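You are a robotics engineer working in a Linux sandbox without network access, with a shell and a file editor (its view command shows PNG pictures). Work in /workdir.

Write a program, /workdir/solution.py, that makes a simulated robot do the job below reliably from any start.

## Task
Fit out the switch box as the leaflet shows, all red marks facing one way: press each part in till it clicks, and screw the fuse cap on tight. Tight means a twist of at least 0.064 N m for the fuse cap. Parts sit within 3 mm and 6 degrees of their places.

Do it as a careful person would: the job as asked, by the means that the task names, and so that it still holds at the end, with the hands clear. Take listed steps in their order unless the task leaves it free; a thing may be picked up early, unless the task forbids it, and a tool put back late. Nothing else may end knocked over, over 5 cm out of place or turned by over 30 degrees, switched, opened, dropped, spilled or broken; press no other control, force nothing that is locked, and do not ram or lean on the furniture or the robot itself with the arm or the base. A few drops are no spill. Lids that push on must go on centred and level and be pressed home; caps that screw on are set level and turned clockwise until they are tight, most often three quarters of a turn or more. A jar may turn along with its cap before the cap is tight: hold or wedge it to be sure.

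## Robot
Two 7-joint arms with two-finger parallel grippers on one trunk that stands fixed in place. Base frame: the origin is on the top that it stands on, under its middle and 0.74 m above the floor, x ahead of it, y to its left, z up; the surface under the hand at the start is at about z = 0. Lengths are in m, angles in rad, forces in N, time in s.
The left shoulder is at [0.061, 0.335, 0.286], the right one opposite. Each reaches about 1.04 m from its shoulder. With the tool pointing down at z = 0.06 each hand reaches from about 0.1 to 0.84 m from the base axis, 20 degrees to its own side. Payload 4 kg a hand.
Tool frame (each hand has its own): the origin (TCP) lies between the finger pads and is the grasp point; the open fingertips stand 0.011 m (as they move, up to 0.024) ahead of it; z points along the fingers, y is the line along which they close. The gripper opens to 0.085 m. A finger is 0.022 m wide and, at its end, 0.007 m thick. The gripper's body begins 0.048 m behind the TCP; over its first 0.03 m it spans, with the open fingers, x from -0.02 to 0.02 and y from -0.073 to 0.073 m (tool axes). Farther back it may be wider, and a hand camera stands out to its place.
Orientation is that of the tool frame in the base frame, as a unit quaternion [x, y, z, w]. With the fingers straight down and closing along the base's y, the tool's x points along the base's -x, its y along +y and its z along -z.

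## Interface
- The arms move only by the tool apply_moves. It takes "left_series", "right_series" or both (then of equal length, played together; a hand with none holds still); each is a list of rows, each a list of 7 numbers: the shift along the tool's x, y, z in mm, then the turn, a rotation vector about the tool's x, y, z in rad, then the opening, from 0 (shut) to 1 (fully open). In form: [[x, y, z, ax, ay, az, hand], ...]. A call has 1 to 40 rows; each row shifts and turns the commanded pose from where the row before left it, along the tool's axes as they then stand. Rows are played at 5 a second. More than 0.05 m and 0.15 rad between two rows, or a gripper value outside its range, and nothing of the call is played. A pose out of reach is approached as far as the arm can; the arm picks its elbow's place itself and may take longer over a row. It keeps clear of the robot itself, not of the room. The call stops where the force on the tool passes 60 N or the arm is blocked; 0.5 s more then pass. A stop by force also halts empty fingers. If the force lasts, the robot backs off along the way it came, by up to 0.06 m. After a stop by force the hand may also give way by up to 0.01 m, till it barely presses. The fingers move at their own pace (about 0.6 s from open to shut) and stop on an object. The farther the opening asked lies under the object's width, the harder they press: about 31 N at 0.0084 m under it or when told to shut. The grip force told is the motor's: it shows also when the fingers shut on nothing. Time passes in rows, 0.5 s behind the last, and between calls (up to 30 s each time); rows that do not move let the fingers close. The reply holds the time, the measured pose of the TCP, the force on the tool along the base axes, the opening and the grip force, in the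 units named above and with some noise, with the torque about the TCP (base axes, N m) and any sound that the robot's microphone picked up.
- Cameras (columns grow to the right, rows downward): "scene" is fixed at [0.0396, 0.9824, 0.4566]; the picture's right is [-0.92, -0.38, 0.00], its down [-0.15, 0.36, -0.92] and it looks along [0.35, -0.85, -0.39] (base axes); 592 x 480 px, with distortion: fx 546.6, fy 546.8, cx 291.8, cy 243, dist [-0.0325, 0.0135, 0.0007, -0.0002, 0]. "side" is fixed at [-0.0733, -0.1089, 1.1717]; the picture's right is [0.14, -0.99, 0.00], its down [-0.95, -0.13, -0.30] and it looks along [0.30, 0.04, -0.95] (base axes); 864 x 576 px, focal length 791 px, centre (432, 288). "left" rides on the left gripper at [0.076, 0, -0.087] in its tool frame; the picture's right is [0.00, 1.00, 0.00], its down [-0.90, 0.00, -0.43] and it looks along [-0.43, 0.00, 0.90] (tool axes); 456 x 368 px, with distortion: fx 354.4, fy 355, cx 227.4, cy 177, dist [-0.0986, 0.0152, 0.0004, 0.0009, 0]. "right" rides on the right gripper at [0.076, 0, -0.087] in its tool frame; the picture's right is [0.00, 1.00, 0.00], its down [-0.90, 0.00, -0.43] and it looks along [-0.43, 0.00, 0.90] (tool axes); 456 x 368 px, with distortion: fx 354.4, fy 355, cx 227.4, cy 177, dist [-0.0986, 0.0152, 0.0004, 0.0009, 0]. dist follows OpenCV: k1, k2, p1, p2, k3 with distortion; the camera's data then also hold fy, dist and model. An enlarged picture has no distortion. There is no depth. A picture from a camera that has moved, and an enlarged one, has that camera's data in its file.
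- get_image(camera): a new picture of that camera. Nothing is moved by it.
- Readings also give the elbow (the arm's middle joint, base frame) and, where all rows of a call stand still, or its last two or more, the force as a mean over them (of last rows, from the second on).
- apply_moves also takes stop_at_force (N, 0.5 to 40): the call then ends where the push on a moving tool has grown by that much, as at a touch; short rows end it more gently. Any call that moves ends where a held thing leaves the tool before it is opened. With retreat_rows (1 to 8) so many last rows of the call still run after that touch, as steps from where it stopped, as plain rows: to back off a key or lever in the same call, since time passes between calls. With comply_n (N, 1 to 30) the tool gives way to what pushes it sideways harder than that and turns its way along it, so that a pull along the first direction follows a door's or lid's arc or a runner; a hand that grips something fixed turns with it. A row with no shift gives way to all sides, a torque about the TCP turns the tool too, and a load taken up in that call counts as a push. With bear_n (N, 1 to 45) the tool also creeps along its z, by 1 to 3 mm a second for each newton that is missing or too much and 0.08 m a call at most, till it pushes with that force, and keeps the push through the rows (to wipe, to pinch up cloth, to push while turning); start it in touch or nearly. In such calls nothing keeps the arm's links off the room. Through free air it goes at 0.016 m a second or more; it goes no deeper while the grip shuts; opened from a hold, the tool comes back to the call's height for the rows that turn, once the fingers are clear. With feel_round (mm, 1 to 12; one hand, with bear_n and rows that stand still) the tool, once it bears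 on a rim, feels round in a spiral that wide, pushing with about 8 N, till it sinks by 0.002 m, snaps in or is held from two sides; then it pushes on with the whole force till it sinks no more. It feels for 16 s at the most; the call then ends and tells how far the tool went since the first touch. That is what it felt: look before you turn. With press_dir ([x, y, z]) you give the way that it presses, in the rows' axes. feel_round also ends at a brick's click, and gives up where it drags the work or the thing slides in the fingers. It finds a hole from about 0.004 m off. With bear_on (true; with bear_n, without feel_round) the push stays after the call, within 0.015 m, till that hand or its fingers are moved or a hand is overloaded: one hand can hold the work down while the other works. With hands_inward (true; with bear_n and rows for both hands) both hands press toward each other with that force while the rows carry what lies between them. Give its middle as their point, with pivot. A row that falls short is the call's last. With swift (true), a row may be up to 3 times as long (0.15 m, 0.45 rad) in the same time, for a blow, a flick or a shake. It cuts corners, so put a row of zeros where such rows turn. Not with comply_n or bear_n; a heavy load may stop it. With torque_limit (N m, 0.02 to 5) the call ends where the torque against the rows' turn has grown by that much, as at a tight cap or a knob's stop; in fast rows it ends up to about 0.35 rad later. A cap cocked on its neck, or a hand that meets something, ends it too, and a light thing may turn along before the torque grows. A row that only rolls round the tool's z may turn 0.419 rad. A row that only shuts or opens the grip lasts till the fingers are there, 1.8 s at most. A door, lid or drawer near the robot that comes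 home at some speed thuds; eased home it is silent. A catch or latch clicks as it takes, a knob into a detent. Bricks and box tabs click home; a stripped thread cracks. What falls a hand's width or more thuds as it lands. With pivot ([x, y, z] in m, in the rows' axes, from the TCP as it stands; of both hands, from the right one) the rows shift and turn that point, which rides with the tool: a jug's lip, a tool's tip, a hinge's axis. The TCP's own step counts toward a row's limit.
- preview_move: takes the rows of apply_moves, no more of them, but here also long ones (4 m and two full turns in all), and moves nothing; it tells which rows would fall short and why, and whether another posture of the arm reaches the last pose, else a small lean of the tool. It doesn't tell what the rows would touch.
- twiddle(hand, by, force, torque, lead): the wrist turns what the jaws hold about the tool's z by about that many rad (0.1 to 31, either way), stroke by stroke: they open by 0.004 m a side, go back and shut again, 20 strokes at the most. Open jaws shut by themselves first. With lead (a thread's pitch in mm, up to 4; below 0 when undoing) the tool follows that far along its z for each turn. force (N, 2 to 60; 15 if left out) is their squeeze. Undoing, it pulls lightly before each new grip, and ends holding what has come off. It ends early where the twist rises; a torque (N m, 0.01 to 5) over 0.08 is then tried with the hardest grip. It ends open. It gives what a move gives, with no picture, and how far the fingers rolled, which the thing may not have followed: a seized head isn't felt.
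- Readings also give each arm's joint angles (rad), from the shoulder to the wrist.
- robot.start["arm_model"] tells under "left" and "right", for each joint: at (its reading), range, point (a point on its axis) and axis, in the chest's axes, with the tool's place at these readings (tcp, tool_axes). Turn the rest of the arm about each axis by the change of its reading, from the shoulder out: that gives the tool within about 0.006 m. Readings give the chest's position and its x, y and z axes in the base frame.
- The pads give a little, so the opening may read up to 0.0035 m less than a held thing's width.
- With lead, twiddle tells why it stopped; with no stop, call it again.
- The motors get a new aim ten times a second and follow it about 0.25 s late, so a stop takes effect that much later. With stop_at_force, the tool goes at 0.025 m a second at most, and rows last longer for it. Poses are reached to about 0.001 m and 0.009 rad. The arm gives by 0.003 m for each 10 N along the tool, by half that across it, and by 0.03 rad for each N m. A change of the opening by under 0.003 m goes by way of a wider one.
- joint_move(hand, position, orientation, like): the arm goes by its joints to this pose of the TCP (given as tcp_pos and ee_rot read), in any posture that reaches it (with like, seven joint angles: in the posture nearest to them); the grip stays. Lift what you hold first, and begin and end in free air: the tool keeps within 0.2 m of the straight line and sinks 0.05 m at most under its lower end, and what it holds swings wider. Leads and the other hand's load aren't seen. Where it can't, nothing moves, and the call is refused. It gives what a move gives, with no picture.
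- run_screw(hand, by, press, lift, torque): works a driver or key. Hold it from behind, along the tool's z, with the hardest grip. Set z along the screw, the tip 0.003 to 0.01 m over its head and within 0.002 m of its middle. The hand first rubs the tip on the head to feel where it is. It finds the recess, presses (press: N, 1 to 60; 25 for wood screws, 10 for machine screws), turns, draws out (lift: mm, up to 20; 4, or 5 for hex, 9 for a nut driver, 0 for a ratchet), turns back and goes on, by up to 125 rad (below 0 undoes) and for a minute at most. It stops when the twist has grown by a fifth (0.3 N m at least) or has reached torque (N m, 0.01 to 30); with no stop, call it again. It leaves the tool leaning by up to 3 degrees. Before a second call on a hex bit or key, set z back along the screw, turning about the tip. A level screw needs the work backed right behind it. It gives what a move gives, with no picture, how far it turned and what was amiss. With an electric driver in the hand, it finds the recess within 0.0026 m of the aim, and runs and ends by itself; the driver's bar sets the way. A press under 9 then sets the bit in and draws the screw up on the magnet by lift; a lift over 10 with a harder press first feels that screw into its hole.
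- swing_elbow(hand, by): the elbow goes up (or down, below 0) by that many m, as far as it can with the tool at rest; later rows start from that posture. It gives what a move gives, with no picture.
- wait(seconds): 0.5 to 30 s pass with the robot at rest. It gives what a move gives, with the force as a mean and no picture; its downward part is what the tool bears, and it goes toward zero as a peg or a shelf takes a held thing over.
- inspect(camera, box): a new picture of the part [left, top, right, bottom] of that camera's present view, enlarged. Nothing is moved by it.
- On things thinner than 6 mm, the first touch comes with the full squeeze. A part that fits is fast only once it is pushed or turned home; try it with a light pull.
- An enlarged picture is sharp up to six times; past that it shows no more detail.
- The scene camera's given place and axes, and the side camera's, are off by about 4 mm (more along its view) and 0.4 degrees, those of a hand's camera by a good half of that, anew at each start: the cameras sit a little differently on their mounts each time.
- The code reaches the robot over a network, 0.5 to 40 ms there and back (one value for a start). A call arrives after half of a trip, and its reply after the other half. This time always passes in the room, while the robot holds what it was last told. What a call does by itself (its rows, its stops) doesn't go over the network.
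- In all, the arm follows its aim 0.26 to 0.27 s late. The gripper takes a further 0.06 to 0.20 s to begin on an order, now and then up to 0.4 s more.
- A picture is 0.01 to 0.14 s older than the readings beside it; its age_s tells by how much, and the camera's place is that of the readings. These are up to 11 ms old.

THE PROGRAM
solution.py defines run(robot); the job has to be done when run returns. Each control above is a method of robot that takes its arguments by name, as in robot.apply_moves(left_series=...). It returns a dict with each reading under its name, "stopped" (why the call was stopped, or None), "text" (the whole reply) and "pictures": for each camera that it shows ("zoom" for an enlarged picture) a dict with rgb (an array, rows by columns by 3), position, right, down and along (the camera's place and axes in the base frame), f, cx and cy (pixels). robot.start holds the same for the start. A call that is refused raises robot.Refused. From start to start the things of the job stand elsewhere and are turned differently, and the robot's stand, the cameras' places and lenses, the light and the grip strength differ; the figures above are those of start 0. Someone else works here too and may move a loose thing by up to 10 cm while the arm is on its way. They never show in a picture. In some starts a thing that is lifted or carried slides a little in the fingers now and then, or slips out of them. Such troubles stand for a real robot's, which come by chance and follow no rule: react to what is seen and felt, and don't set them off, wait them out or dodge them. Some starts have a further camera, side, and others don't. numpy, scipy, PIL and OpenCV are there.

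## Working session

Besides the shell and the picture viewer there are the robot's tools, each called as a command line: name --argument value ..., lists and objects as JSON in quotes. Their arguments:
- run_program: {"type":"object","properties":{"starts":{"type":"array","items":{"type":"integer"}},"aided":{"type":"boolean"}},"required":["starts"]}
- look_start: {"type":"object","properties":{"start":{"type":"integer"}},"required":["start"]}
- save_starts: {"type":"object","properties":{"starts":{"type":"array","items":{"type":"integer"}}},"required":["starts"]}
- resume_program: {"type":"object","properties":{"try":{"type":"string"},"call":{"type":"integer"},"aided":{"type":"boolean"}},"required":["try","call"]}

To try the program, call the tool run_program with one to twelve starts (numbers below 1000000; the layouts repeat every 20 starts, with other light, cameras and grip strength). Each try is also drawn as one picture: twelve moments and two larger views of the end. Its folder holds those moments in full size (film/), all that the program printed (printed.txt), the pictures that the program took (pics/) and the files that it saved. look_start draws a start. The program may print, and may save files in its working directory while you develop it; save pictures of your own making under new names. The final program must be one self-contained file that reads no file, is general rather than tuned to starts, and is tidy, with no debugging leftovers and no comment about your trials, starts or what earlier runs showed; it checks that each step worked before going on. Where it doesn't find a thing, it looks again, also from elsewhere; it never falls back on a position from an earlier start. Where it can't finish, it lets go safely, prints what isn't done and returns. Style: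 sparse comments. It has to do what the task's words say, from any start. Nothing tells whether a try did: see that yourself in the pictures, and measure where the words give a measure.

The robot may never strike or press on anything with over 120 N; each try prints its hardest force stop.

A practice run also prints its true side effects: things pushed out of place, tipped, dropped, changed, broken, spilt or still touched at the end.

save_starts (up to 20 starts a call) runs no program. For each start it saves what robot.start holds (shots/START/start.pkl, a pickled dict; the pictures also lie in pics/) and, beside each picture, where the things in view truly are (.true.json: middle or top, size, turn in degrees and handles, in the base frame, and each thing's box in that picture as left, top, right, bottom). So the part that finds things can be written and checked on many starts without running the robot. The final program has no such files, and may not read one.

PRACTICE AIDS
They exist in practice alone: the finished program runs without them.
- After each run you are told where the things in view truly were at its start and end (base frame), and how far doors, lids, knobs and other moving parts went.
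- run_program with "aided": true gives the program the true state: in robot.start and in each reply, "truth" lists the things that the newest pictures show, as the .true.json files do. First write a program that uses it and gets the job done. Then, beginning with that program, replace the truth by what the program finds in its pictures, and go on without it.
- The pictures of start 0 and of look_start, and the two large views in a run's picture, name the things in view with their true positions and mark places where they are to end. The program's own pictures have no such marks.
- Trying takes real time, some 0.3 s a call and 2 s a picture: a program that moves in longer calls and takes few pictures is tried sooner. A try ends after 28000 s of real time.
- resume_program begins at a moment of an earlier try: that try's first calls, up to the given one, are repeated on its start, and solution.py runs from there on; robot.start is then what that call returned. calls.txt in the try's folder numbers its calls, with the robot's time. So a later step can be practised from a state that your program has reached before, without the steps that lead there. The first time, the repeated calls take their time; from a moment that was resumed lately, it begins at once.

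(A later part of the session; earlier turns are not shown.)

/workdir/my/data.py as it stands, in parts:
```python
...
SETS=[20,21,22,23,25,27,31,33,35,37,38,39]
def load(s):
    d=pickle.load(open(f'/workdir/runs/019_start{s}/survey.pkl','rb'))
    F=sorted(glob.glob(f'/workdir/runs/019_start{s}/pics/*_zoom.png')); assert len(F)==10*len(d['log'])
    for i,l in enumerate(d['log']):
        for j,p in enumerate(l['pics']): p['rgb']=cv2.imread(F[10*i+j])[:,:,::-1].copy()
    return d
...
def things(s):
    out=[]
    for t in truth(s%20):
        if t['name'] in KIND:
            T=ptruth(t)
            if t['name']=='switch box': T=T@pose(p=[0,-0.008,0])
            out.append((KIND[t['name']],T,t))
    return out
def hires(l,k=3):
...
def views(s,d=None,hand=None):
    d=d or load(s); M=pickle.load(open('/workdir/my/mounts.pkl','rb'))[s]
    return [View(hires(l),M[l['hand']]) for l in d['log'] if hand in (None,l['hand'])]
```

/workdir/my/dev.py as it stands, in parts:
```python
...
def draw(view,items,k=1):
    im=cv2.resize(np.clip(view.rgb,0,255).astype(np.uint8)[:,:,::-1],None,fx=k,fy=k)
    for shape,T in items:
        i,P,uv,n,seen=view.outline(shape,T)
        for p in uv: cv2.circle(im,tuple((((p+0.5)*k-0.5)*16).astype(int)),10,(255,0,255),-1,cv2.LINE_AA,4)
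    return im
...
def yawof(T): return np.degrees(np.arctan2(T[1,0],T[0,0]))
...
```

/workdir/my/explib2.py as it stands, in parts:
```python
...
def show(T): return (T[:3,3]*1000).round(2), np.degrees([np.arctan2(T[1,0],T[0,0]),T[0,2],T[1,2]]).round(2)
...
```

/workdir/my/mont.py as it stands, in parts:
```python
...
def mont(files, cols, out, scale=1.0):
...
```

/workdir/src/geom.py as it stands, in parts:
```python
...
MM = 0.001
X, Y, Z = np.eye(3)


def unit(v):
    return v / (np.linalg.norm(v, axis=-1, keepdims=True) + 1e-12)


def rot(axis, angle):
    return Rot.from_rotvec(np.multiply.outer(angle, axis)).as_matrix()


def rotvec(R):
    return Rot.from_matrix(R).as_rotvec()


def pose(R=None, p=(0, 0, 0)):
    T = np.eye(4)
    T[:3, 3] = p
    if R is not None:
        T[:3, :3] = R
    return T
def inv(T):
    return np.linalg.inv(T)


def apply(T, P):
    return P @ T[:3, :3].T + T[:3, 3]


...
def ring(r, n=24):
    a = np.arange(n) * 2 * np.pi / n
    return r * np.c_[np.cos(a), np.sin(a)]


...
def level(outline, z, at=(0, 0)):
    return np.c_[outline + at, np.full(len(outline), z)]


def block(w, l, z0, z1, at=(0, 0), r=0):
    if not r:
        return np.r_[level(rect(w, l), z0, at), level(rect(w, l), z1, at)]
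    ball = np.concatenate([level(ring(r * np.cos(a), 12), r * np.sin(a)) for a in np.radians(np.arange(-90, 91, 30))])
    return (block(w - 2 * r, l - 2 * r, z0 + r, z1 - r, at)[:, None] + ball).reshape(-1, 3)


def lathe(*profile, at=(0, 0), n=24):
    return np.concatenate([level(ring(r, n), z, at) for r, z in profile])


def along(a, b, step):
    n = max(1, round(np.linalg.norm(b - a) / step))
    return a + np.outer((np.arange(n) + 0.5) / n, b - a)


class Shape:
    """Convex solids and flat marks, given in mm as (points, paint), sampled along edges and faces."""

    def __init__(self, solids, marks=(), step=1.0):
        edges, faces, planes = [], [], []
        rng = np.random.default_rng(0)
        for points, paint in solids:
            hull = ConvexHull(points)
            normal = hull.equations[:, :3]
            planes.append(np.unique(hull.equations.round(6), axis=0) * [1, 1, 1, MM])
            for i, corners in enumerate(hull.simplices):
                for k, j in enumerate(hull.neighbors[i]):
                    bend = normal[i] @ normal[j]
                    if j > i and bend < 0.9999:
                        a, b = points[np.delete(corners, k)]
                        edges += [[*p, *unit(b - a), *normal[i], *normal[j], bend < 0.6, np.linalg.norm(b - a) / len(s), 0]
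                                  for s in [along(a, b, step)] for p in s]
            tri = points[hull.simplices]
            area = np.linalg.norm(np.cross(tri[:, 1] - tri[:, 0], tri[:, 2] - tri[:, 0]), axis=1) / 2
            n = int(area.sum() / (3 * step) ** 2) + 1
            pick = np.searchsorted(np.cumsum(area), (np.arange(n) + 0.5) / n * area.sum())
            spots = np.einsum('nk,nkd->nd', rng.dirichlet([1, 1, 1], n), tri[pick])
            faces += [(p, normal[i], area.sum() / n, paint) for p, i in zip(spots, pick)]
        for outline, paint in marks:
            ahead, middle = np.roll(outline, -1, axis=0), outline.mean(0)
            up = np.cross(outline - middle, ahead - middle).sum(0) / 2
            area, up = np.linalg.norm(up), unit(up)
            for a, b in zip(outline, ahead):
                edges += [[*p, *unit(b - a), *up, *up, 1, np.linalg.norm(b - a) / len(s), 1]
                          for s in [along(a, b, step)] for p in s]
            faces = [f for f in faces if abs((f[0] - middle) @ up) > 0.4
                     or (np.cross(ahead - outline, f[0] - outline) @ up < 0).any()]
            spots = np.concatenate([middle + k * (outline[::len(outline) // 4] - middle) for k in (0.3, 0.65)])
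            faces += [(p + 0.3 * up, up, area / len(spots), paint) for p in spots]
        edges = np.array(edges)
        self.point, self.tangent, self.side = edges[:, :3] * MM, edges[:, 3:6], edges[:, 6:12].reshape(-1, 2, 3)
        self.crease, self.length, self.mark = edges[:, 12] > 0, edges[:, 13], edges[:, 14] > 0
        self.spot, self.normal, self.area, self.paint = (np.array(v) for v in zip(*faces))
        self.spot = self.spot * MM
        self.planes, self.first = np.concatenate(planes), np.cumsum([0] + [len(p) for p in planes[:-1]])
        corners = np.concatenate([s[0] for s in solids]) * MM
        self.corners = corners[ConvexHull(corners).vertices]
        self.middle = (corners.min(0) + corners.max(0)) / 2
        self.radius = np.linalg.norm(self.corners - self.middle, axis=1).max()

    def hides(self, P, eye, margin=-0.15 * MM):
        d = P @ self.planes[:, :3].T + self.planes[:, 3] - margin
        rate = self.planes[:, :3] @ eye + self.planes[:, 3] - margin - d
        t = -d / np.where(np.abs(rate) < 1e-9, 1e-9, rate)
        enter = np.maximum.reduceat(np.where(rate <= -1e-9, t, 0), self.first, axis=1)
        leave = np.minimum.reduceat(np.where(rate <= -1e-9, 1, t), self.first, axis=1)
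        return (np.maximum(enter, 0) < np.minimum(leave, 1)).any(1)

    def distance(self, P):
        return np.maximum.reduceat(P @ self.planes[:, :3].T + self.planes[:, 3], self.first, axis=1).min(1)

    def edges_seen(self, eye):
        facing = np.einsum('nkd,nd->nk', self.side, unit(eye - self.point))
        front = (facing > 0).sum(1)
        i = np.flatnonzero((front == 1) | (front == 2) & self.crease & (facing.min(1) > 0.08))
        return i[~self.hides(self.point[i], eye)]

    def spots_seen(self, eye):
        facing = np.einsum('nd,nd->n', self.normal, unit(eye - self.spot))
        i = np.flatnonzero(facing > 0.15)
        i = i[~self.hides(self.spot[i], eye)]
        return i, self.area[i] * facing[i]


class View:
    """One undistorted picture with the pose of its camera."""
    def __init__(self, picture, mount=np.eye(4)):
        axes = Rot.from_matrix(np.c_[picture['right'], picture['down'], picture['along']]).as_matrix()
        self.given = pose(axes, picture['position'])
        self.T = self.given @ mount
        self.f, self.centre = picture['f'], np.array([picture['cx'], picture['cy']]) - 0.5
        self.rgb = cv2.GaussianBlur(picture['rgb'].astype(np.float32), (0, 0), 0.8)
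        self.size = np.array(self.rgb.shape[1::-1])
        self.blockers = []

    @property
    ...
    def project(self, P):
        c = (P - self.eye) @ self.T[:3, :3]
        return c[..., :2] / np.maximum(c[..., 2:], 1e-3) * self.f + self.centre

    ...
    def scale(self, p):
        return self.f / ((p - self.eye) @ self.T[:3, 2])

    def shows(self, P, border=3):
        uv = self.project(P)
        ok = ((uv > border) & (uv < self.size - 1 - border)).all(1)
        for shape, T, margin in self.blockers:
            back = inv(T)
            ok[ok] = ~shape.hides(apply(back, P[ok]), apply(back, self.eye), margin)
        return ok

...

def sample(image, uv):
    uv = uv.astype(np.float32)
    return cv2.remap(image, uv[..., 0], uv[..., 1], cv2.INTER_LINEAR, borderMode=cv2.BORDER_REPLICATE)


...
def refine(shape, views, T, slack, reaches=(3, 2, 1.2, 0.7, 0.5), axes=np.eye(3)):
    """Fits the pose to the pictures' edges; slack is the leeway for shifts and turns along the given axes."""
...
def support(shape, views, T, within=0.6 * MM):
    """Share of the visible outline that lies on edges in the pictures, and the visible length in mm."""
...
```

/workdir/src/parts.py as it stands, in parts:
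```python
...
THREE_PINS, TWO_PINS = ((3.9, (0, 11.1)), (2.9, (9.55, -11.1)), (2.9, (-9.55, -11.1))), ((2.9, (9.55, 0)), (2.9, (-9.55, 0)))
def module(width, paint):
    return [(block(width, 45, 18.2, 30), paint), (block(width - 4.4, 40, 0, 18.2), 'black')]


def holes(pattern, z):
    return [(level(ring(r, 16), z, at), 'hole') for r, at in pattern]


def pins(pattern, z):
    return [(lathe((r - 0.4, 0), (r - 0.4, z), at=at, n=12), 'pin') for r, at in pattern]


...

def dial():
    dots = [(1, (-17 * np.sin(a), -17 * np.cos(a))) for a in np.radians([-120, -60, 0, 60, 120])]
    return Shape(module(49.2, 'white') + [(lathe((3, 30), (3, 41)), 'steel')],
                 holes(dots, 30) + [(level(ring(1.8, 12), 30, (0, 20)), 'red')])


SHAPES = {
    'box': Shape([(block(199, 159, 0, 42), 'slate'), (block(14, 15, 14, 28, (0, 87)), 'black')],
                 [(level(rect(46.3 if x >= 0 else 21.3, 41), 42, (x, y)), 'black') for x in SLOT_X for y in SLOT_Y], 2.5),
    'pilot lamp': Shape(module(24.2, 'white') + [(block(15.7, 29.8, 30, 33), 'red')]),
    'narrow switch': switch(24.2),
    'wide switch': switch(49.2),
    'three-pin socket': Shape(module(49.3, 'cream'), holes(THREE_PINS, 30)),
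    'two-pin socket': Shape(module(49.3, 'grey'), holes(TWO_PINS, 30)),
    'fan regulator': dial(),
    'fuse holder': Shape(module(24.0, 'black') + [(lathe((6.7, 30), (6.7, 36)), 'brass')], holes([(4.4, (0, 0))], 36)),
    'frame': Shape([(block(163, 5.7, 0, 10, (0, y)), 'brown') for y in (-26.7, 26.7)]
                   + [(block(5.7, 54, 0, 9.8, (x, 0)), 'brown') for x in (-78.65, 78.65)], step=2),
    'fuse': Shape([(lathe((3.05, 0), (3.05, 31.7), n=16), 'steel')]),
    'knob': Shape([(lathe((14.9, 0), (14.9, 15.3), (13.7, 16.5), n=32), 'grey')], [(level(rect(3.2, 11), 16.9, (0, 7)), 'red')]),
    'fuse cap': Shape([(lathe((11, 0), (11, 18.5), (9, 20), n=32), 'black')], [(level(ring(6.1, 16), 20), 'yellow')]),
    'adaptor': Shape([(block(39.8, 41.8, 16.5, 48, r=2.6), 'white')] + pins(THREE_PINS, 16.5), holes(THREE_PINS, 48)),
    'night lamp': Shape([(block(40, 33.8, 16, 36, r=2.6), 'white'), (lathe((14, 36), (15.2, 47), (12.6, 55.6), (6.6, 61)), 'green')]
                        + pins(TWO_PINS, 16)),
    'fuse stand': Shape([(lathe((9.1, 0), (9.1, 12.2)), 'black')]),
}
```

```bash
cd /workdir && cp -r src my/src_v0
python3 - <<'EOF'
import re
s=open('/workdir/src/geom.py').read()
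a=s.index('class Shape:'); b=s.index('    def hides(')
new='''class Shape:
    """Convex solids and flat marks, given in mm as (points, paint), sampled along edges and faces."""

    def __init__(self, solids, marks=(), step=1.0, symmetry=1):
        self.solids, self.marks, self.symmetry = list(solids), list(marks), symmetry
        edges, faces, planes = [], [], []
        rng = np.random.default_rng(0)

        def add_edge(a, b, left, right, crease):
            n = max(1, round(np.linalg.norm(b - a) / step))
            points = a + np.outer((np.arange(n) + 0.5) / n, b - a)
            edges.append(np.c_[points, np.tile([*unit(b - a), *left, *right, crease, np.linalg.norm(b - a) / n], (n, 1))])

        for points, paint in solids:
            hull = ConvexHull(points)
            normal = hull.equations[:, :3]
            planes.append(np.unique(hull.equations.round(6), axis=0) * [1, 1, 1, MM])
            bend = np.einsum('nd,nkd->nk', normal, normal[hull.neighbors])
            for i, k in np.argwhere((bend < 0.9999) & (hull.neighbors > np.arange(len(bend))[:, None])):
                add_edge(*points[np.delete(hull.simplices[i], k)], normal[i], normal[hull.neighbors[i, k]], bend[i, k] < 0.6)
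            tri = points[hull.simplices]
            area = np.linalg.norm(np.cross(tri[:, 1] - tri[:, 0], tri[:, 2] - tri[:, 0]), axis=1) / 2
            n = int(area.sum() / (3 * step) ** 2) + 1
            pick = np.searchsorted(np.cumsum(area), (np.arange(n) + 0.5) / n * area.sum())
            spots = np.einsum('nk,nkd->nd', rng.dirichlet([1, 1, 1], n), tri[pick])
            faces.append(np.c_[spots, normal[pick], np.tile([area.sum() / n, list(PAINTS).index(paint)], (n, 1))])
        faces = np.concatenate(faces)
        for outline, paint in marks:
            ahead, middle = np.roll(outline, -1, axis=0), outline.mean(0)
            up = np.cross(outline - middle, ahead - middle).sum(0) / 2
            area, up = np.linalg.norm(up), unit(up)
            for a, b in zip(outline, ahead):
                add_edge(a, b, up, up, True)
            faces = faces[(np.abs((faces[:, :3] - middle) @ up) > 0.6)
                          | (np.cross(ahead - outline, faces[:, None, :3] - outline) @ up < 0).any(1)]
            spots = np.concatenate([middle + k * (outline[::len(outline) // 4] - middle) for k in (0.25, 0.55)]) + 0.3 * up
            weight = max(area, min(4 * area, 200)) / len(spots)
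            faces = np.r_[faces, np.c_[spots, np.tile([*up, weight, list(PAINTS).index(paint)], (len(spots), 1))]]
        edges = np.concatenate(edges)
        self.point, self.tangent, self.side = edges[:, :3] * MM, edges[:, 3:6], edges[:, 6:12].reshape(-1, 2, 3)
        self.crease, self.length = edges[:, 12] > 0, edges[:, 13]
        self.spot, self.normal, self.area, self.paint = faces[:, :3] * MM, faces[:, 3:6], faces[:, 6], faces[:, 7].astype(int)
        self.planes, self.first = np.concatenate(planes), np.cumsum([0] + [len(p) for p in planes[:-1]])
        corners = np.concatenate([s[0] for s in solids]) * MM
        self.corners = corners[ConvexHull(corners).vertices]
        self.middle = (corners.min(0) + corners.max(0)) / 2
        self.radius = np.linalg.norm(self.corners - self.middle, axis=1).max()
        cloud = np.r_[corners, self.point, self.spot]
        self.cloud = cloud[np.unique((cloud / (3 * step * MM)).round(), axis=0, return_index=True)[1]]
        self.templates = {}

'''
s=s[:a]+new+s[b:]
a=s.index('def along('); b=s.index('class Shape:')
s=s[:a]+s[b:]
s=s.replace('''X, Y, Z = np.eye(3)
''','''X, Y, Z = np.eye(3)

# Mean and spread of log brightness, log red/blue and log green/magenta on faces that look up.
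PAINTS = {
    'wood': (4.55, 0.57, 0.02, 0.45, 0.11, 0.025),
    'blue': (4.45, -0.53, -0.06, 0.45, 0.14, 0.025),
    'white': (5.35, 0.03, 0.01, 0.22, 0.07, 0.025),
    'cream': (5.3, 0.25, 0.075, 0.22, 0.07, 0.025),
    'grey': (4.95, -0.05, 0, 0.24, 0.07, 0.025),
    'steel': (4.9, 0, 0, 0.4, 0.09, 0.025),
    'black': (3.8, -0.02, 0, 0.5, 0.16, 0.03),
    'hole': (3.5, 0.1, 0.03, 0.55, 0.35, 0.08),
    'red': (4.6, 1.0, -0.45, 0.35, 0.42, 0.15),
    'green': (4.5, -0.2, 0.7, 0.35, 0.15, 0.2),
    'yellow': (4.65, 1.25, 0.48, 0.3, 0.25, 0.12),
    'brass': (4.6, 0.9, 0.25, 0.6, 0.3, 0.1),
    'brown': (4.45, 0.62, -0.05, 0.3, 0.2, 0.025),
    'slate': (4.62, -0.21, 0.01, 0.27, 0.08, 0.02),
}
''')
open('/workdir/src/geom.py','w').write(s)

p=open('/workdir/src/parts.py').read()
p=p.replace("'pin')","'brass')")
p=p.replace("""def dial():
    dots = [(1, (-17 * np.sin(a), -17 * np.cos(a))) for a in np.radians([-120, -60, 0, 60, 120])]
    return Shape(module(49.2, 'white') + [(lathe((3, 30), (3, 41)), 'steel')],
                 holes(dots, 30) + [(level(ring(1.8, 12), 30, (0, 20)), 'red')])
""","""def dial():
    dots = [(level(ring(1, 8), 30, (-17 * np.sin(a), -17 * np.cos(a))), 'steel') for a in np.radians([-120, -60, 0, 60, 120])]
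    return Shape(module(49.2, 'white') + [(lathe((3, 30), (3, 41)), 'steel')], dots + [(level(ring(1.8, 12), 30, (0, 20)), 'red')])


def tray(fitted):
    solids = [(block(290, 300, 0, 4), 'blue')]
    solids += [(block(290, 9, 0, 16, (0, y)), 'blue') for y in (-155.5, 155.5)]
    solids += [(block(9, 300, 0, 16, (x, 0)), 'blue') for x in (-150.5, 150.5)]
    if not fitted:
        return Shape(solids, step=3, symmetry=2)
    solids += [(block(7, 154, 4, 11, (x, 57)), 'grey') for x in (-102, 18)]
    solids += [(block(49.6, 47.6, 4, 23.3, (x, -95)), 'grey') for x in (-92, -7)]
    solids += [(lathe((9.1, 4), (9.1, 16.2), at=(61, -95)), 'black')]
    return Shape(solids, [(o + [x, -95, 0], p) for x, pins in ((-92, THREE_PINS), (-7, TWO_PINS)) for o, p in holes(pins, 23.3)], 3)
""")
p=p.replace("[(block(15.7, 29.8, 30, 33), 'red')])","[(block(15.7, 29.8, 30, 33), 'red')], symmetry=2)")
p=p.replace("holes(TWO_PINS, 30))","holes(TWO_PINS, 30), symmetry=2)")
p=p.replace("holes([(4.4, (0, 0))], 36))","holes([(4.4, (0, 0))], 36), symmetry=2)")
p=p.replace("step=2),","step=1.5, symmetry=2),")
p=p.replace("n=16), 'steel')])","n=16), 'steel')], symmetry=12)")
p=p.replace("20), 'yellow')])","20), 'yellow')], symmetry=12)")
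p=p.replace("+ pins(TWO_PINS, 16))","+ pins(TWO_PINS, 16), symmetry=2)")
p=p.replace("""    'fuse stand': Shape([(lathe((9.1, 0), (9.1, 12.2)), 'black')]),
""","""    'tray': tray(False),
    'fitted tray': tray(True),
    'leaflet': Shape([(np.array([(x, y, z) for x in (-210, 210) for y, z in ((0, 0), (193, 0), (193, 265))]), 'white')], step=4),
""")
open('/workdir/src/parts.py','w').write(p)
EOF
cat > src/find.py <<'EOF'
from parts import *

_k = np.arange(120) + 0.5
DIRECTIONS = np.c_[np.sqrt(1 - (1 - _k / 60) ** 2)[:, None] * np.c_[np.cos(2.39996 * _k), np.sin(2.39996 * _k)], 1 - _k / 60]
SPOTS, EDGES, EDGE_WIDTH = 50, 70, 5


def spread(weights, n):
    return np.searchsorted(np.cumsum(weights), (np.arange(n) + 0.5) / n * weights.sum())


def template(shape, k):
    """Rows of point, normal or tangent, paint and weight for the shape as seen from direction k."""
    if k not in shape.templates:
        eye = shape.middle + 0.5 * DIRECTIONS[k]
        (i, area), j = shape.spots_seen(eye), shape.edges_seen(eye)
        length = shape.length[j] * np.linalg.norm(np.cross(shape.tangent[j], DIRECTIONS[k]), axis=1)
        i, j = i[spread(area, SPOTS)], j[spread(length, EDGES)]
        shape.templates[k] = np.r_[
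            np.c_[shape.spot[i], shape.normal[i], shape.paint[i], np.full(SPOTS, area.sum() / SPOTS)],
            np.c_[shape.point[j], shape.tangent[j], np.zeros(EDGES), np.full(EDGES, EDGE_WIDTH * length.sum() / EDGES)]].astype(np.float32)
    return shape.templates[k]


def rate(shape, view, T, blur):
    """Evidence in mm2 for each of the poses T."""
    maps, shrink = view.evidence(blur)
    C = (inv(view.T) @ T).astype(np.float32)
    bins = np.argmax(-np.einsum('nab,na->nb', C[:, :3, :3], C[:, :3, 3] + C[:, :3, :3] @ shape.middle) @ DIRECTIONS.T, axis=1)
    score = np.zeros(len(T))
    for k in np.unique(bins):
        rows, n = template(shape, k), np.flatnonzero(bins == k)
        R = C[n, :3, :3]
        P = R @ rows[:, :3].T + C[n, :3, 3:]
        xy = P[:, :2] / np.maximum(P[:, 2:], 0.01)
        t = R @ rows[SPOTS:, 3:6].T
        t = t[:, :2] - xy[:, :, SPOTS:] * t[:, 2:]
        layer = np.c_[8 + 2 * rows[:SPOTS, 6].astype(int) + (T[n, 2, :3] @ rows[:SPOTS, 3:6].T < 0.6),
                      (np.arctan2(t[:, 1], t[:, 0]) * (8 / np.pi) + 12.5).astype(int) % 8]
        u, v = (np.clip((xy[:, a] * view.f + view.centre[a] + 0.5) * shrink + 1, 0, maps.shape[2 - a] - 1).astype(int) for a in (0, 1))
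        score[n] = maps[layer, v, u] @ rows[:, 7]
    return score


def distinct(shape, T, score, count):
    x = T[:, :3, 0]
    side = {1: x, 2: 0.5 * (x[:, :, None] * x[:, None]).reshape(-1, 9)}.get(shape.symmetry, x[:, :0])
    key = np.c_[(T[:, :3, :3] @ shape.middle + T[:, :3, 3]) / shape.radius, T[:, :3, 2], side]
    score, kept = score.copy(), []
    while len(kept) < count and score.max() > 0:
        kept.append(np.argmax(score))
        score[np.linalg.norm(key - key[kept[-1]], axis=1) < 0.6] = 0
    return T[kept]


def search(shape, views, T, step, upright, count=6):
    """The best few poses near the given ones, which lie about a step apart."""
    rng = np.random.default_rng(0)
    score = sum(rate(shape, v, T, step) for v in views)
    T = distinct(shape, T, score, count)
    if not len(T):
        return T, np.zeros(0)
    n = 50 if upright else 150
    while step > 1.2 * MM:
        turn = rng.normal(0, min(step / shape.radius, 0.25) * 0.8, (len(T), n, 3)) * (Z if upright else 1)
        shift = rng.normal(0, step * 0.6, (len(T), n, 3)) * (X + Y)
        turn[:, 0] = shift[:, 0] = 0
        tries = np.repeat(T[:, None], n, 1)
        tries[..., :3, :3] = Rot.from_rotvec(turn.reshape(-1, 3)).as_matrix().reshape(len(T), n, 3, 3) @ T[:, None, :3, :3]
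        tries[..., :3, 3] += shift + (T[:, None, :3, :3] - tries[..., :3, :3]) @ shape.middle
        step *= 0.7
        score = sum(rate(shape, v, tries.reshape(-1, 4, 4), step) for v in views).reshape(len(T), n)
        T = tries[np.arange(len(T)), score.argmax(1)]
    order = np.argsort(-score.max(1))
    return T[order], score.max(1)[order]


def turns(shape, step, upright):
    """Orientations that move the shape's far corners by about a step from one to the next."""
    n = int(np.clip(np.pi * shape.radius / step, 12, 40)) // 4 * 4
    if upright:
        return rot(Z, np.arange(max(n // shape.symmetry, 1)) * 2 * np.pi / n)
    spins = rot(Z, np.arange(12 // shape.symmetry) * np.pi / 6)
    ups = DIRECTIONS[::3] * [1, 1, 1]
    leans = Rot.from_rotvec(unit(np.cross(Z, ups)) * np.arccos(ups[:, 2:])).as_matrix()
    return (leans[:, None] @ spins).reshape(-1, 3, 3)


def resting(shape, R, places):
    """Poses with each orientation, resting at each place."""
    T = np.tile(np.eye(4), (len(R), len(places), 1, 1))
    T[..., :3, :3] = R[:, None]
    T[..., :3, 3] = places - np.c_[(R @ shape.middle)[:, :2], (R[:, 2] @ shape.corners.T).min(1)][:, None]
    return T.reshape(-1, 4, 4)


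def verdict(shape, views, T):
    """Shares of the outline and of the paint that the pictures bear out, and the area in mm2 that they show."""
    edges, length = support(shape, views, T)
    good = total = 0
    for view in views:
        i, area = shape.spots_seen(apply(inv(T), view.eye))
        P = apply(T, shape.spot[i])
        seen = view.shows(P)
        if seen.any():
            steep = shape.normal[i] @ T[2, :3] < 0.6
            match = likeness(sample(view.tone, view.project(P)[None])[0], shape.paint[i], steep)
            area = area * seen * np.where(steep, 0.5, 1)
            good, total = good + match @ area, total + area.sum()
    return edges, good / max(total, 1), total + EDGE_WIDTH * length
EOF
python3 - <<'EOF'
s=open('/workdir/src/geom.py').read()
s=s.replace('''        self.blockers = []
''','''        self.tone = np.log(self.rgb + 12) @ np.float32([[1 / 3, 1, -0.5], [1 / 3, 0, 1], [1 / 3, -1, -0.5]])
        self.open = np.ones(self.rgb.shape[:2], np.uint8)
        self.blockers, self.maps = [], {}
''')
s=s.replace('''def sample(image, uv):''','''    def cover(self, shape, T, grow=0):
        mask = np.zeros_like(self.open)
        for points, _ in shape.solids:
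            uv = self.project(apply(T, points * MM)).clip(-5000, 5000).round().astype(np.int32)
            cv2.fillConvexPoly(mask, cv2.convexHull(uv), 1)
        return cv2.dilate(mask, np.ones((2 * grow + 1,) * 2)) > 0

    def evidence(self, blur):
        """Maps of edges by direction and of paints by slope, spread by about blur, and their scale."""
        pixels = 2 ** round(np.log2(max(1, 0.5 * blur * self.f / self.eye[2])))
        if not self.maps:
            dx, dy = (cv2.Sobel(self.rgb, -1, 1 - a, a) / 4 for a in (0, 1))
            xx, yy, xy = (dx * dx).sum(2), (dy * dy).sum(2), (dx * dy).sum(2)
            strength = np.clip((np.sqrt(xx + yy) / (np.linalg.norm(self.rgb, axis=2) + 40) - 0.025) / 0.1, 0, 1)
            angle = np.arctan2(2 * xy, xx - yy)
            self.maps[0] = [strength * np.maximum(np.cos(angle - k * np.pi / 4), 0) ** 2 * self.open for k in range(8)]
            self.maps[0] += [likeness(self.tone, p, steep) * self.open for p in range(len(PAINTS)) for steep in (False, True)]
        if pixels not in self.maps:
            layers = [cv2.dilate(m, np.ones((pixels | 1,) * 2)) for m in self.maps[0][:8]] + self.maps[0][8:]
            layers = [cv2.resize(np.float32(m), None, fx=1 / pixels, fy=1 / pixels, interpolation=cv2.INTER_AREA) for m in layers]
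            self.maps[pixels] = np.array([np.pad(cv2.GaussianBlur(m, (3, 3), 0.6), 1) for m in layers])
        return self.maps[pixels], 1 / pixels


def closeness(tone, paint, steep=False):
    model = np.float32(list(PAINTS.values()))[paint]
    steep = np.float32(steep)[..., None]
    mean = model[..., :3] * (1 - steep * np.float32([0.14, 0.3, 0.3]))
    width = np.hypot(model[..., 3:], steep * np.float32([0.25, 0.3, 0.04]))
    return np.exp(-0.5 * np.square((tone - mean) / width).sum(-1))


def likeness(tone, paint, steep=False):
    """How surely a colour is that paint and not the table, a tray or something else."""
    own = closeness(tone, paint, steep)
    return own / (own + 0.03 + (paint > 1) * (closeness(tone, 0) + closeness(tone, 1)))


def sample(image, uv):''')
s=s.replace('''seen


    def cover''','''seen

    def cover''')
open('/workdir/src/geom.py','w').write(s)
EOF
cd my && cat > t10.py <<'EOF'
import time; t0=time.time()
from data import *
from find import *
print('import',time.time()-t0)
M=pickle.load(open('/workdir/my/mounts.pkl','rb'))
ims=[]
def grid(x0,x1,y0,y1,s,z=0): return np.stack(np.meshgrid(np.arange(x0,x1,s),np.arange(y0,y1,s),[z]),-1).reshape(-1,3)
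for s in SETS:
    d=load(s); V=[View(l['pics'][0]) for l in d['log']]
    for v in V: v.open[225:,:118]=0; v.open[225:,338:]=0
    found=[]
    for k,step in (('leaflet',0.03),('fitted tray',0.025),('tray',0.025),('box',0.02)):
        t0=time.time(); sh=SHAPES[k]
        Rs=turns(sh,step,True)
        if k=='leaflet': Rs=rot(Z,np.radians([-100,-90,-80]))
        T=resting(sh,Rs,grid(0.15,0.7,-0.7,0.7,step))
        T,sc=search(sh,V,T,step,True)
        res=[]
        for Ti in T[:4]:
            Ti=refine(sh,V,Ti,[.01,.01,1e-4,1e-4,1e-4,.1],(6,4,3)); res.append((Ti,*verdict(sh,V,Ti)))
        print(s,k,round(time.time()-t0,1),[(r[0][:2,3].round(3),round(yawof(r[0])),int(c/1000),round(r[1],2),round(r[2],2)) for r,c in zip(res,sc)][:3])
        found.append((sh,res[0][0]))
    print([(T[:2,3],t['yaw']) for k,T,t in things(s) if k=='box'])
    if s in(20,27,38): ims+=[draw(v,found) for v in V]
mont(ims,7,'m1.png',0.62)
EOF
time python3 t10.py
```

```text
import 0.48136067390441895
20 leaflet 3.4 [(array([0.28 , 0.008]), -100, 145, np.float64(0.12), np.float64(0.45)), (array([0.239, 0.194]), -97, 128, np.float64(0.11), np.float64(0.37)), (array([ 0.239, -0.172]), -87, 120, np.float64(0.18), np.float64(0.48))]
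20 fitted tray 1.2 [(array([0.364, 0.285]), 89, 305, np.float64(0.18), np.float64(0.72)), (array([0.364, 0.285]), -91, 300, np.float64(0.2), np.float64(0.71)), (array([0.36, 0.29]), -1, 295, np.float64(0.18), np.float64(0.7))]
20 tray 0.6 [(array([0.365, 0.284]), 87, 326, np.float64(0.28), np.float64(0.77)), (array([0.359, 0.277]), -1, 318, np.float64(0.26), np.float64(0.75)), (array([0.323, 0.281]), 39, 277, np.float64(0.1), np.float64(0.69))]
20 box 0.9 [(array([ 0.351, -0.029]), 87, 101, np.float64(0.45), np.float64(0.86)), (array([ 0.35 , -0.029]), -93, 96, np.float64(0.51), np.float64(0.87)), (array([ 0.35 , -0.029]), -93, 94, np.float64(0.5), np.float64(0.87))]
[(array([ 0.353, -0.03 ]), -92.0)]
21 leaflet 3.1 [(array([0.324, 0.149]), -104, 145, np.float64(0.1), np.float64(0.5)), (array([0.27 , 0.273]), -100, 141, np.float64(0.13), np.float64(0.37)), (array([0.228, 0.124]), -81, 127, np.float64(0.13), np.float64(0.4))]
21 fitted tray 1.1 [(array([0.356, 0.377]), -177, 289, np.float64(0.23), np.float64(0.75)), (array([0.356, 0.378]), 3, 288, np.float64(0.2), np.float64(0.76)), (array([0.362, 0.377]), 94, 274, np.float64(0.26), np.float64(0.73))]
21 tray 0.6 [(array([0.356, 0.375]), 93, 314, np.float64(0.22), np.float64(0.78)), (array([0.351, 0.375]), 5, 306, np.float64(0.23), np.float64(0.78)), (array([0.325, 0.321]), 55, 280, np.float64(0.1), np.float64(0.63))]
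21 box 1.0 [(array([0.403, 0.074]), -88, 94, np.float64(0.44), np.float64(0.84)), (array([0.403, 0.078]), 92, 93, np.float64(0.39), np.float64(0.82)), (array([0.403, 0.074]), 92, 93, np.float64(0.38), np.float64(0.83))]
[(array([0.402, 0.077]), -88.0)]
22 leaflet 3.0 [(array([0.234, 0.029]), -95, 145, np.float64(0.11), np.float64(0.47)), (array([0.237, 0.198]), -96, 141, np.float64(0.13), np.float64(0.38)), (array([ 0.263, -0.146]), -74, 129, np.float64(0.2), np.float64(0.5))]
22 fitted tray 1.0 [(array([0.323, 0.286]), 91, 326, np.float64(0.22), np.float64(0.75)), (array([0.324, 0.29 ]), -90, 318, np.float64(0.22), np.float64(0.73)), (array([0.317, 0.295]), 179, 305, np.float64(0.18), np.float64(0.74))]
22 tray 0.5 [(array([0.322, 0.287]), 91, 338, np.float64(0.27), np.float64(0.78)), (array([0.317, 0.288]), 3, 327, np.float64(0.24), np.float64(0.76)), (array([0.288, 0.275]), 44, 298, np.float64(0.13), np.float64(0.71))]
22 box 0.9 [(array([0.303, 0.024]), -177, 115, np.float64(0.65), np.float64(0.88)), (array([0.303, 0.024]), -177, 115, np.float64(0.66), np.float64(0.88)), (array([0.304, 0.024]), 3, 112, np.float64(0.62), np.float64(0.86))]
[(array([0.303, 0.024]), -177.0)]
23 leaflet 2.9 [(array([0.329, 0.088]), -103, 130, np.float64(0.15), np.float64(0.51)), (array([0.33 , 0.185]), -81, 127, np.float64(0.1), np.float64(0.4)), (array([0.191, 0.265]), -73, 124, np.float64(0.13), np.float64(0.33))]
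23 fitted tray 1.0 [(array([0.356, 0.325]), 90, 309, np.float64(0.29), np.float64(0.76)), (array([0.356, 0.325]), -90, 301, np.float64(0.29), np.float64(0.75)), (array([0.351, 0.33 ]), 0, 298, np.float64(0.26), np.float64(0.73))]
23 tray 0.6 [(array([0.356, 0.325]), 90, 337, np.float64(0.4), np.float64(0.81)), (array([0.352, 0.321]), -1, 329, np.float64(0.31), np.float64(0.81)), (array([0.316, 0.301]), 44, 300, np.float64(0.12), np.float64(0.71))]
23 box 0.9 [(array([0.398, 0.04 ]), -92, 97, np.float64(0.77), np.float64(0.87)), (array([0.398, 0.04 ]), 88, 92, np.float64(0.71), np.float64(0.85)), (array([0.395, 0.054]), 12, 66, np.float64(0.18), np.float64(0.59))]
[(array([0.398, 0.041]), -91.0)]
25 leaflet 2.8 [(array([0.332, 0.186]), -80, 139, np.float64(0.14), np.float64(0.43)), (array([0.331, 0.098]), -102, 128, np.float64(0.13), np.float64(0.52)), (array([0.213, 0.291]), -78, 126, np.float64(0.13), np.float64(0.35))]
25 fitted tray 1.0 [(array([0.339, 0.385]), 91, 266, np.float64(0.28), np.float64(0.72)), (array([0.34 , 0.385]), -90, 265, np.float64(0.29), np.float64(0.72)), (array([0.335, 0.39 ]), -180, 263, np.float64(0.26), np.float64(0.72))]
25 tray 0.5 [(array([0.34, 0.38]), 88, 300, np.float64(0.29), np.float64(0.75)), (array([0.335, 0.38 ]), 1, 289, np.float64(0.29), np.float64(0.73)), (array([0.32, 0.35]), 60, 258, np.float64(0.12), np.float64(0.64))]
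25 box 0.8 [(array([0.409, 0.057]), -86, 93, np.float64(0.62), np.float64(0.84)), (array([0.409, 0.057]), 93, 91, np.float64(0.58), np.float64(0.83)), (array([0.409, 0.057]), 93, 91, np.float64(0.58), np.float64(0.83))]
[(array([0.408, 0.058]), -86.0)]
27 leaflet 2.8 [(array([0.263, 0.196]), -93, 157, np.float64(0.14), np.float64(0.43)), (array([0.387, 0.115]), -84, 129, np.float64(0.13), np.float64(0.49)), (array([0.251, 0.018]), -93, 127, np.float64(0.15), np.float64(0.52))]
27 fitted tray 0.9 [(array([ 0.338, -0.176]), -90, 270, np.float64(0.38), np.float64(0.78)), (array([0.367, 0.444]), 180, 235, np.float64(0.25), np.float64(0.77)), (array([ 0.337, -0.174]), -176, 233, np.float64(0.2), np.float64(0.67))]
27 tray 0.5 [(array([0.371, 0.436]), 88, 248, np.float64(0.27), np.float64(0.78)), (array([ 0.334, -0.173]), 91, 245, np.float64(0.31), np.float64(0.7)), (array([ 0.345, -0.187]), -5, 239, np.float64(0.2), np.float64(0.69))]
27 box 0.8 [(array([0.37 , 0.116]), 14, 119, np.float64(0.48), np.float64(0.84)), (array([0.37 , 0.116]), 14, 118, np.float64(0.49), np.float64(0.84)), (array([0.37 , 0.116]), -166, 111, np.float64(0.46), np.float64(0.84))]
[(array([0.37, 0.12]), 14.0)]
31 leaflet 2.8 [(array([0.28 , 0.008]), -99, 136, np.float64(0.08), np.float64(0.44)), (array([0.184, 0.262]), -78, 135, np.float64(0.12), np.float64(0.33)), (array([ 0.242, -0.159]), -75, 134, np.float64(0.15), np.float64(0.49))]
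31 fitted tray 1.1 [(array([0.371, 0.24 ]), -90, 312, np.float64(0.31), np.float64(0.75)), (array([0.373, 0.24 ]), 92, 309, np.float64(0.21), np.float64(0.73)), (array([0.366, 0.237]), 0, 289, np.float64(0.24), np.float64(0.71))]
31 tray 0.6 [(array([0.369, 0.241]), -4, 329, np.float64(0.25), np.float64(0.76)), (array([0.371, 0.24 ]), 90, 311, np.float64(0.42), np.float64(0.77)), (array([0.306, 0.232]), 99, 279, np.float64(0.14), np.float64(0.65))]
31 box 0.9 [(array([ 0.395, -0.079]), -92, 85, np.float64(0.61), np.float64(0.86)), (array([ 0.395, -0.079]), 88, 84, np.float64(0.57), np.float64(0.85)), (array([ 0.393, -0.125]), 87, 60, np.float64(0.37), np.float64(0.62))]
[(array([ 0.395, -0.078]), -92.0)]
33 leaflet 2.8 [(array([0.232, 0.203]), -96, 143, np.float64(0.14), np.float64(0.42)), (array([0.248, 0.028]), -91, 138, np.float64(0.12), np.float64(0.5)), (array([0.194, 0.266]), -74, 133, np.float64(0.13), np.float64(0.37))]
33 fitted tray 1.0 [(array([0.361, 0.341]), -90, 279, np.float64(0.23), np.float64(0.7)), (array([0.366, 0.335]), -179, 275, np.float64(0.23), np.float64(0.68)), (array([0.373, 0.339]), -3, 272, np.float64(0.18), np.float64(0.67))]
33 tray 0.5 [(array([0.367, 0.334]), 0, 303, np.float64(0.33), np.float64(0.72)), (array([0.372, 0.34 ]), 91, 297, np.float64(0.33), np.float64(0.73)), (array([0.326, 0.311]), 34, 259, np.float64(0.11), np.float64(0.63))]
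33 box 0.8 [(array([0.331, 0.029]), 25, 110, np.float64(0.74), np.float64(0.88)), (array([0.331, 0.029]), 25, 110, np.float64(0.74), np.float64(0.88)), (array([0.331, 0.029]), -155, 107, np.float64(0.72), np.float64(0.87))]
[(array([0.329, 0.03 ]), 25.0)]
35 leaflet 2.8 [(array([0.254, 0.024]), -93, 132, np.float64(0.12), np.float64(0.43)), (array([ 0.258, -0.142]), -77, 125, np.float64(0.12), np.float64(0.46)), (array([0.183, 0.261]), -75, 122, np.float64(0.13), np.float64(0.32))]
35 fitted tray 1.0 [(array([0.365, 0.295]), 0, 287, np.float64(0.21), np.float64(0.67)), (array([0.355, 0.277]), 99, 286, np.float64(0.14), np.float64(0.68)), (array([0.368, 0.292]), -91, 284, np.float64(0.21), np.float64(0.68))]
35 tray 0.6 [(array([0.371, 0.29 ]), 85, 300, np.float64(0.2), np.float64(0.74)), (array([0.364, 0.285]), 0, 292, np.float64(0.28), np.float64(0.74)), (array([0.326, 0.288]), 40, 268, np.float64(0.09), np.float64(0.66))]
35 box 0.9 [(array([ 0.35 , -0.066]), 4, 90, np.float64(0.39), np.float64(0.82)), (array([ 0.348, -0.064]), -174, 86, np.float64(0.35), np.float64(0.81)), (array([ 0.345, -0.067]), -176, 78, np.float64(0.41), np.float64(0.79))]
[(array([ 0.349, -0.064]), 4.0)]
37 leaflet 2.8 [(array([0.237, 0.194]), -95, 145, np.float64(0.15), np.float64(0.42)), (array([0.284, 0.023]), -96, 137, np.float64(0.12), np.float64(0.5)), (array([0.361, 0.127]), -82, 130, np.float64(0.12), np.float64(0.49))]
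37 fitted tray 1.0 [(array([0.341, 0.358]), -176, 301, np.float64(0.16), np.float64(0.76)), (array([0.335, 0.353]), 95, 299, np.float64(0.27), np.float64(0.75)), (array([0.327, 0.357]), 9, 290, np.float64(0.18), np.float64(0.75))]
37 tray 0.5 [(array([0.334, 0.355]), 95, 324, np.float64(0.33), np.float64(0.81)), (array([0.329, 0.355]), 8, 313, np.float64(0.24), np.float64(0.81)), (array([0.305, 0.333]), 52, 295, np.float64(0.09), np.float64(0.72))]
37 box 0.9 [(array([0.402, 0.023]), -86, 82, np.float64(0.6), np.float64(0.75)), (array([0.402, 0.023]), 94, 76, np.float64(0.55), np.float64(0.74)), (array([0.402, 0.023]), 94, 75, np.float64(0.54), np.float64(0.74))]
[(array([0.402, 0.022]), -86.0)]
38 leaflet 2.9 [(array([0.208, 0.289]), -79, 156, np.float64(0.07), np.float64(0.41)), (array([ 0.258, -0.228]), -119, 136, np.float64(0.16), np.float64(0.5)), (array([0.261, 0.405]), -73, 130, np.float64(0.11), np.float64(0.51))]
38 fitted tray 1.2 [(array([0.321, 0.094]), 90, 293, np.float64(0.28), np.float64(0.76)), (array([0.324, 0.087]), 1, 287, np.float64(0.22), np.float64(0.73)), (array([0.321, 0.091]), -90, 285, np.float64(0.31), np.float64(0.76))]
38 tray 0.6 [(array([0.317, 0.087]), -1, 313, np.float64(0.38), np.float64(0.81)), (array([0.321, 0.091]), 90, 304, np.float64(0.44), np.float64(0.83)), (array([0.272, 0.117]), 28, 272, np.float64(0.12), np.float64(0.65))]
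38 box 1.0 [(array([ 0.238, -0.259]), 5, 109, np.float64(0.62), np.float64(0.85)), (array([ 0.238, -0.259]), 5, 109, np.float64(0.62), np.float64(0.85)), (array([ 0.238, -0.259]), -175, 102, np.float64(0.57), np.float64(0.85))]
[(array([ 0.238, -0.259]), 5.0)]
39 leaflet 2.9 [(array([0.31 , 0.042]), -80, 133, np.float64(0.16), np.float64(0.46)), (array([0.264, 0.183]), -95, 131, np.float64(0.17), np.float64(0.37)), (array([0.193, 0.255]), -74, 124, np.float64(0.14), np.float64(0.33))]
39 fitted tray 1.1 [(array([0.355, 0.334]), 92, 298, np.float64(0.27), np.float64(0.74)), (array([0.356, 0.333]), -88, 282, np.float64(0.25), np.float64(0.69)), (array([0.349, 0.34 ]), -178, 277, np.float64(0.21), np.float64(0.72))]
39 tray 0.6 [(array([0.354, 0.329]), 89, 324, np.float64(0.28), np.float64(0.75)), (array([0.364, 0.33 ]), 1, 308, np.float64(0.21), np.float64(0.74)), (array([0.311, 0.32 ]), 62, 270, np.float64(0.11), np.float64(0.65))]
39 box 0.9 [(array([0.402, 0.026]), -95, 89, np.float64(0.69), np.float64(0.83)), (array([0.402, 0.026]), 85, 83, np.float64(0.63), np.float64(0.82)), (array([0.402, 0.026]), 85, 83, np.float64(0.63), np.float64(0.82))]
[(array([0.399, 0.026]), -95.0)]
real	1m10.113s
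user	1m40.911s
sys	0m2.316s
```

```bash
cd /workdir && python3 - <<'EOF'
p=open('/workdir/src/parts.py').read()
a=p.index('def tray('); b=p.index('SHAPES = {')
p=p[:a]+'''def rack():
    solids = [(block(7, 154, 0, 7, (x, 37)), 'grey') for x in (-82, 38)] + [(lathe((9.1, 0), (9.1, 12.2), at=(81, -115)), 'black')]
    stands = ((-72, THREE_PINS), (13, TWO_PINS))
    return Shape(solids + [(block(49.6, 47.6, 0, 19.3, (x, -115)), 'grey') for x, _ in stands],
                 [(outline + [x, -115, 0], paint) for x, pattern in stands for outline, paint in holes(pattern, 19.3)], 1.5)


def leaflet():
    sheet, prop = (np.array([(x, y, z) for x in (-w, w) for y, z in side])
                   for w, side in ((210, ((0, 0), (2, 0), (191, 265), (193, 265))), (208, ((4, 0), (193, 0), (193, 260)))))
    return Shape([(sheet, 'white'), (prop, 'unknown')], step=4)


'''+p[b:]
a=p.index("    'tray': tray(False)")
p=p[:a]+'''    'tray': Shape([(block(292, 302, 0, 4), 'blue')] + [(block(290, 9, 0, 16, (0, y)), 'blue') for y in (-155.5, 155.5)]
                  + [(block(9, 300, 0, 16, (x, 0)), 'blue') for x in (-150.5, 150.5)], step=2.5, symmetry=2),
    'rack': rack(),
    'leaflet': leaflet(),
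}
'''
open('/workdir/src/parts.py','w').write(p)
s=open('/workdir/src/geom.py').read()
s=s.replace("0.27, 0.08, 0.02),\n","0.27, 0.08, 0.02),\n    'unknown': (0, 0, 0, 0.1, 0.1, 0.1),\n")
open('/workdir/src/geom.py','w').write(s)
s=open('/workdir/src/find.py').read()
s=s.replace(".T < 0.6),",".T < 0.5),").replace("T[2, :3] < 0.6","T[2, :3] < 0.5")
open('/workdir/src/find.py','w').write(s)
EOF
cd my && cat > t10.py <<'EOF'
import time; t0=time.time()
from data import *
from find import *
M=pickle.load(open('/workdir/my/mounts.pkl','rb'))
ims=[]; OUT={}
def grid(x0,x1,y0,y1,s,z=0): return np.stack(np.meshgrid(np.arange(x0,x1,s),np.arange(y0,y1,s),[z]),-1).reshape(-1,3)
for s in SETS:
    d=load(s); V=[View(l['pics'][0],M[s][l['hand']] if 1 else np.eye(4)) for l in d['log']]
    for v in V: v.open[225:,:118]=0; v.open[225:,338:]=0
    found=[]; txt=''
    for k,step in (('leaflet',0.03),('box',0.02),('rack',0.012),('tray',0.025),('tray',0.025)):
        t0=time.time(); sh=SHAPES[k]
        Rs=turns(sh,step,True)
        if k=='leaflet': Rs=rot(Z,np.radians([-100,-90,-80]))
        T=resting(sh,Rs,grid(0.15,0.7,-0.7,0.7,step,0.004*(k=='rack')))
        T,sc=search(sh,V,T,step,True)
        res=[]
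        for Ti in T[:4]:
            Ti=refine(sh,V,Ti,[.01,.01,1e-4,1e-4,1e-4,.1],(10,6,4,3,2) if k in('tray','leaflet') else (4,3,2)); res.append((Ti,*verdict(sh,V,Ti)))
        res.sort(key=lambda r:-(r[1]+r[2]-0.5)*r[3]); r=res[0]
        txt+=f" | {k} {time.time()-t0:.1f}s {r[0][0,3]*1000:.0f},{r[0][1,3]*1000:.0f},{yawof(r[0]):.0f} e{r[1]:.2f} c{r[2]:.2f}"
        found.append((k,r[0]))
        if k=='tray':
            for v in V: v.open[v.cover(sh,r[0],3)]=0; v.maps={}
    print(s,txt); OUT[s]=found
    if s in(20,27,38): ims+=[draw(v,[(SHAPES[k],T) for k,T in found]) for v in V]
pickle.dump(OUT,open('big.pkl','wb'))
mont(ims,7,'m1.png',0.62)
EOF
time python3 t10.py
```

```text
20  | leaflet 4.2s 477,7,-106 e0.21 c0.30 | box 1.3s 353,-30,-92 e0.69 c0.89 | rack 5.9s 387,-294,-89 e0.59 c0.76 | tray 1.0s 366,285,89 e0.39 c0.78 | tray 4.0s 349,-313,3 e0.24 c0.67
21  | leaflet 3.6s 525,254,-104 e0.21 c0.29 | box 1.0s 403,77,-88 e0.81 c0.87 | rack 6.1s 391,-201,-90 e0.72 c0.78 | tray 0.9s 362,376,93 e0.39 c0.80 | tray 4.0s 362,-225,178 e0.28 c0.69
22  | leaflet 3.3s 464,-3,-94 e0.37 c0.46 | box 1.0s 303,23,-177 e0.86 c0.89 | rack 5.2s 342,-303,-90 e0.72 c0.76 | tray 0.8s 323,282,90 e0.30 c0.79 | tray 3.6s 326,-322,92 e0.28 c0.73
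23  | leaflet 3.3s 533,75,-90 e0.48 c0.47 | box 0.9s 398,41,-91 e0.85 c0.88 | rack 4.9s 391,-253,-90 e0.78 c0.82 | tray 0.8s 358,327,90 e0.36 c0.80 | tray 3.7s 373,-271,90 e0.41 c0.68
25  | leaflet 3.3s 533,79,-90 e0.50 c0.45 | box 1.0s 408,58,-86 e0.83 c0.85 | rack 4.9s 375,-244,-86 e0.82 c0.83 | tray 0.7s 341,385,90 e0.42 c0.75 | tray 4.1s 358,-265,94 e0.40 c0.70
27  | leaflet 3.7s 533,139,-90 e0.67 c0.51 | box 1.3s 370,120,14 e0.85 c0.85 | rack 5.3s 356,-156,-89 e0.82 c0.86 | tray 1.0s 339,-176,-3 e0.28 c0.72 | tray 3.9s 372,437,-8 e0.19 c0.75
31  | leaflet 3.2s 496,-51,-91 e0.33 c0.34 | box 0.9s 395,-77,-92 e0.76 c0.87 | rack 5.1s 371,-380,-87 e0.79 c0.70 | tray 0.8s 367,244,-0 e0.31 c0.77 | tray 3.8s 354,-401,93 e0.42 c0.73
33  | leaflet 3.3s 518,224,-102 e0.15 c0.31 | box 0.9s 329,30,25 e0.87 c0.88 | rack 5.1s 392,-251,-90 e0.74 c0.81 | tray 0.8s 374,333,90 e0.35 c0.73 | tray 3.7s 374,-271,90 e0.46 c0.71
35  | leaflet 3.5s 253,-46,-98 e0.16 c0.12 | box 1.0s 348,-64,4 e0.83 c0.86 | rack 5.1s 372,-314,-90 e0.69 c0.81 | tray 0.9s 367,294,0 e0.31 c0.75 | tray 3.9s 353,-334,90 e0.43 c0.71
37  | leaflet 3.4s 489,12,-76 e0.19 c0.31 | box 0.9s 402,22,-86 e0.82 c0.78 | rack 5.1s 369,-300,-88 e0.77 c0.82 | tray 0.8s 337,356,96 e0.39 c0.80 | tray 3.8s 352,-319,92 e0.42 c0.67
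38  | leaflet 3.1s 511,-326,-76 e0.28 c0.48 | box 0.9s 238,-258,5 e0.84 c0.86 | rack 4.6s 341,-501,-90 e0.81 c0.79 | tray 0.8s 322,91,90 e0.49 c0.83 | tray 3.6s 321,-517,89 e0.47 c0.66
39  | leaflet 3.2s 511,210,-90 e0.32 c0.26 | box 0.9s 400,26,-95 e0.85 c0.85 | rack 5.1s 392,-252,-90 e0.76 c0.82 | tray 0.7s 358,335,91 e0.40 c0.77 | tray 3.8s 375,-271,90 e0.42 c0.67
real	2m56.938s
user	4m8.234s
sys	0m11.426s
```

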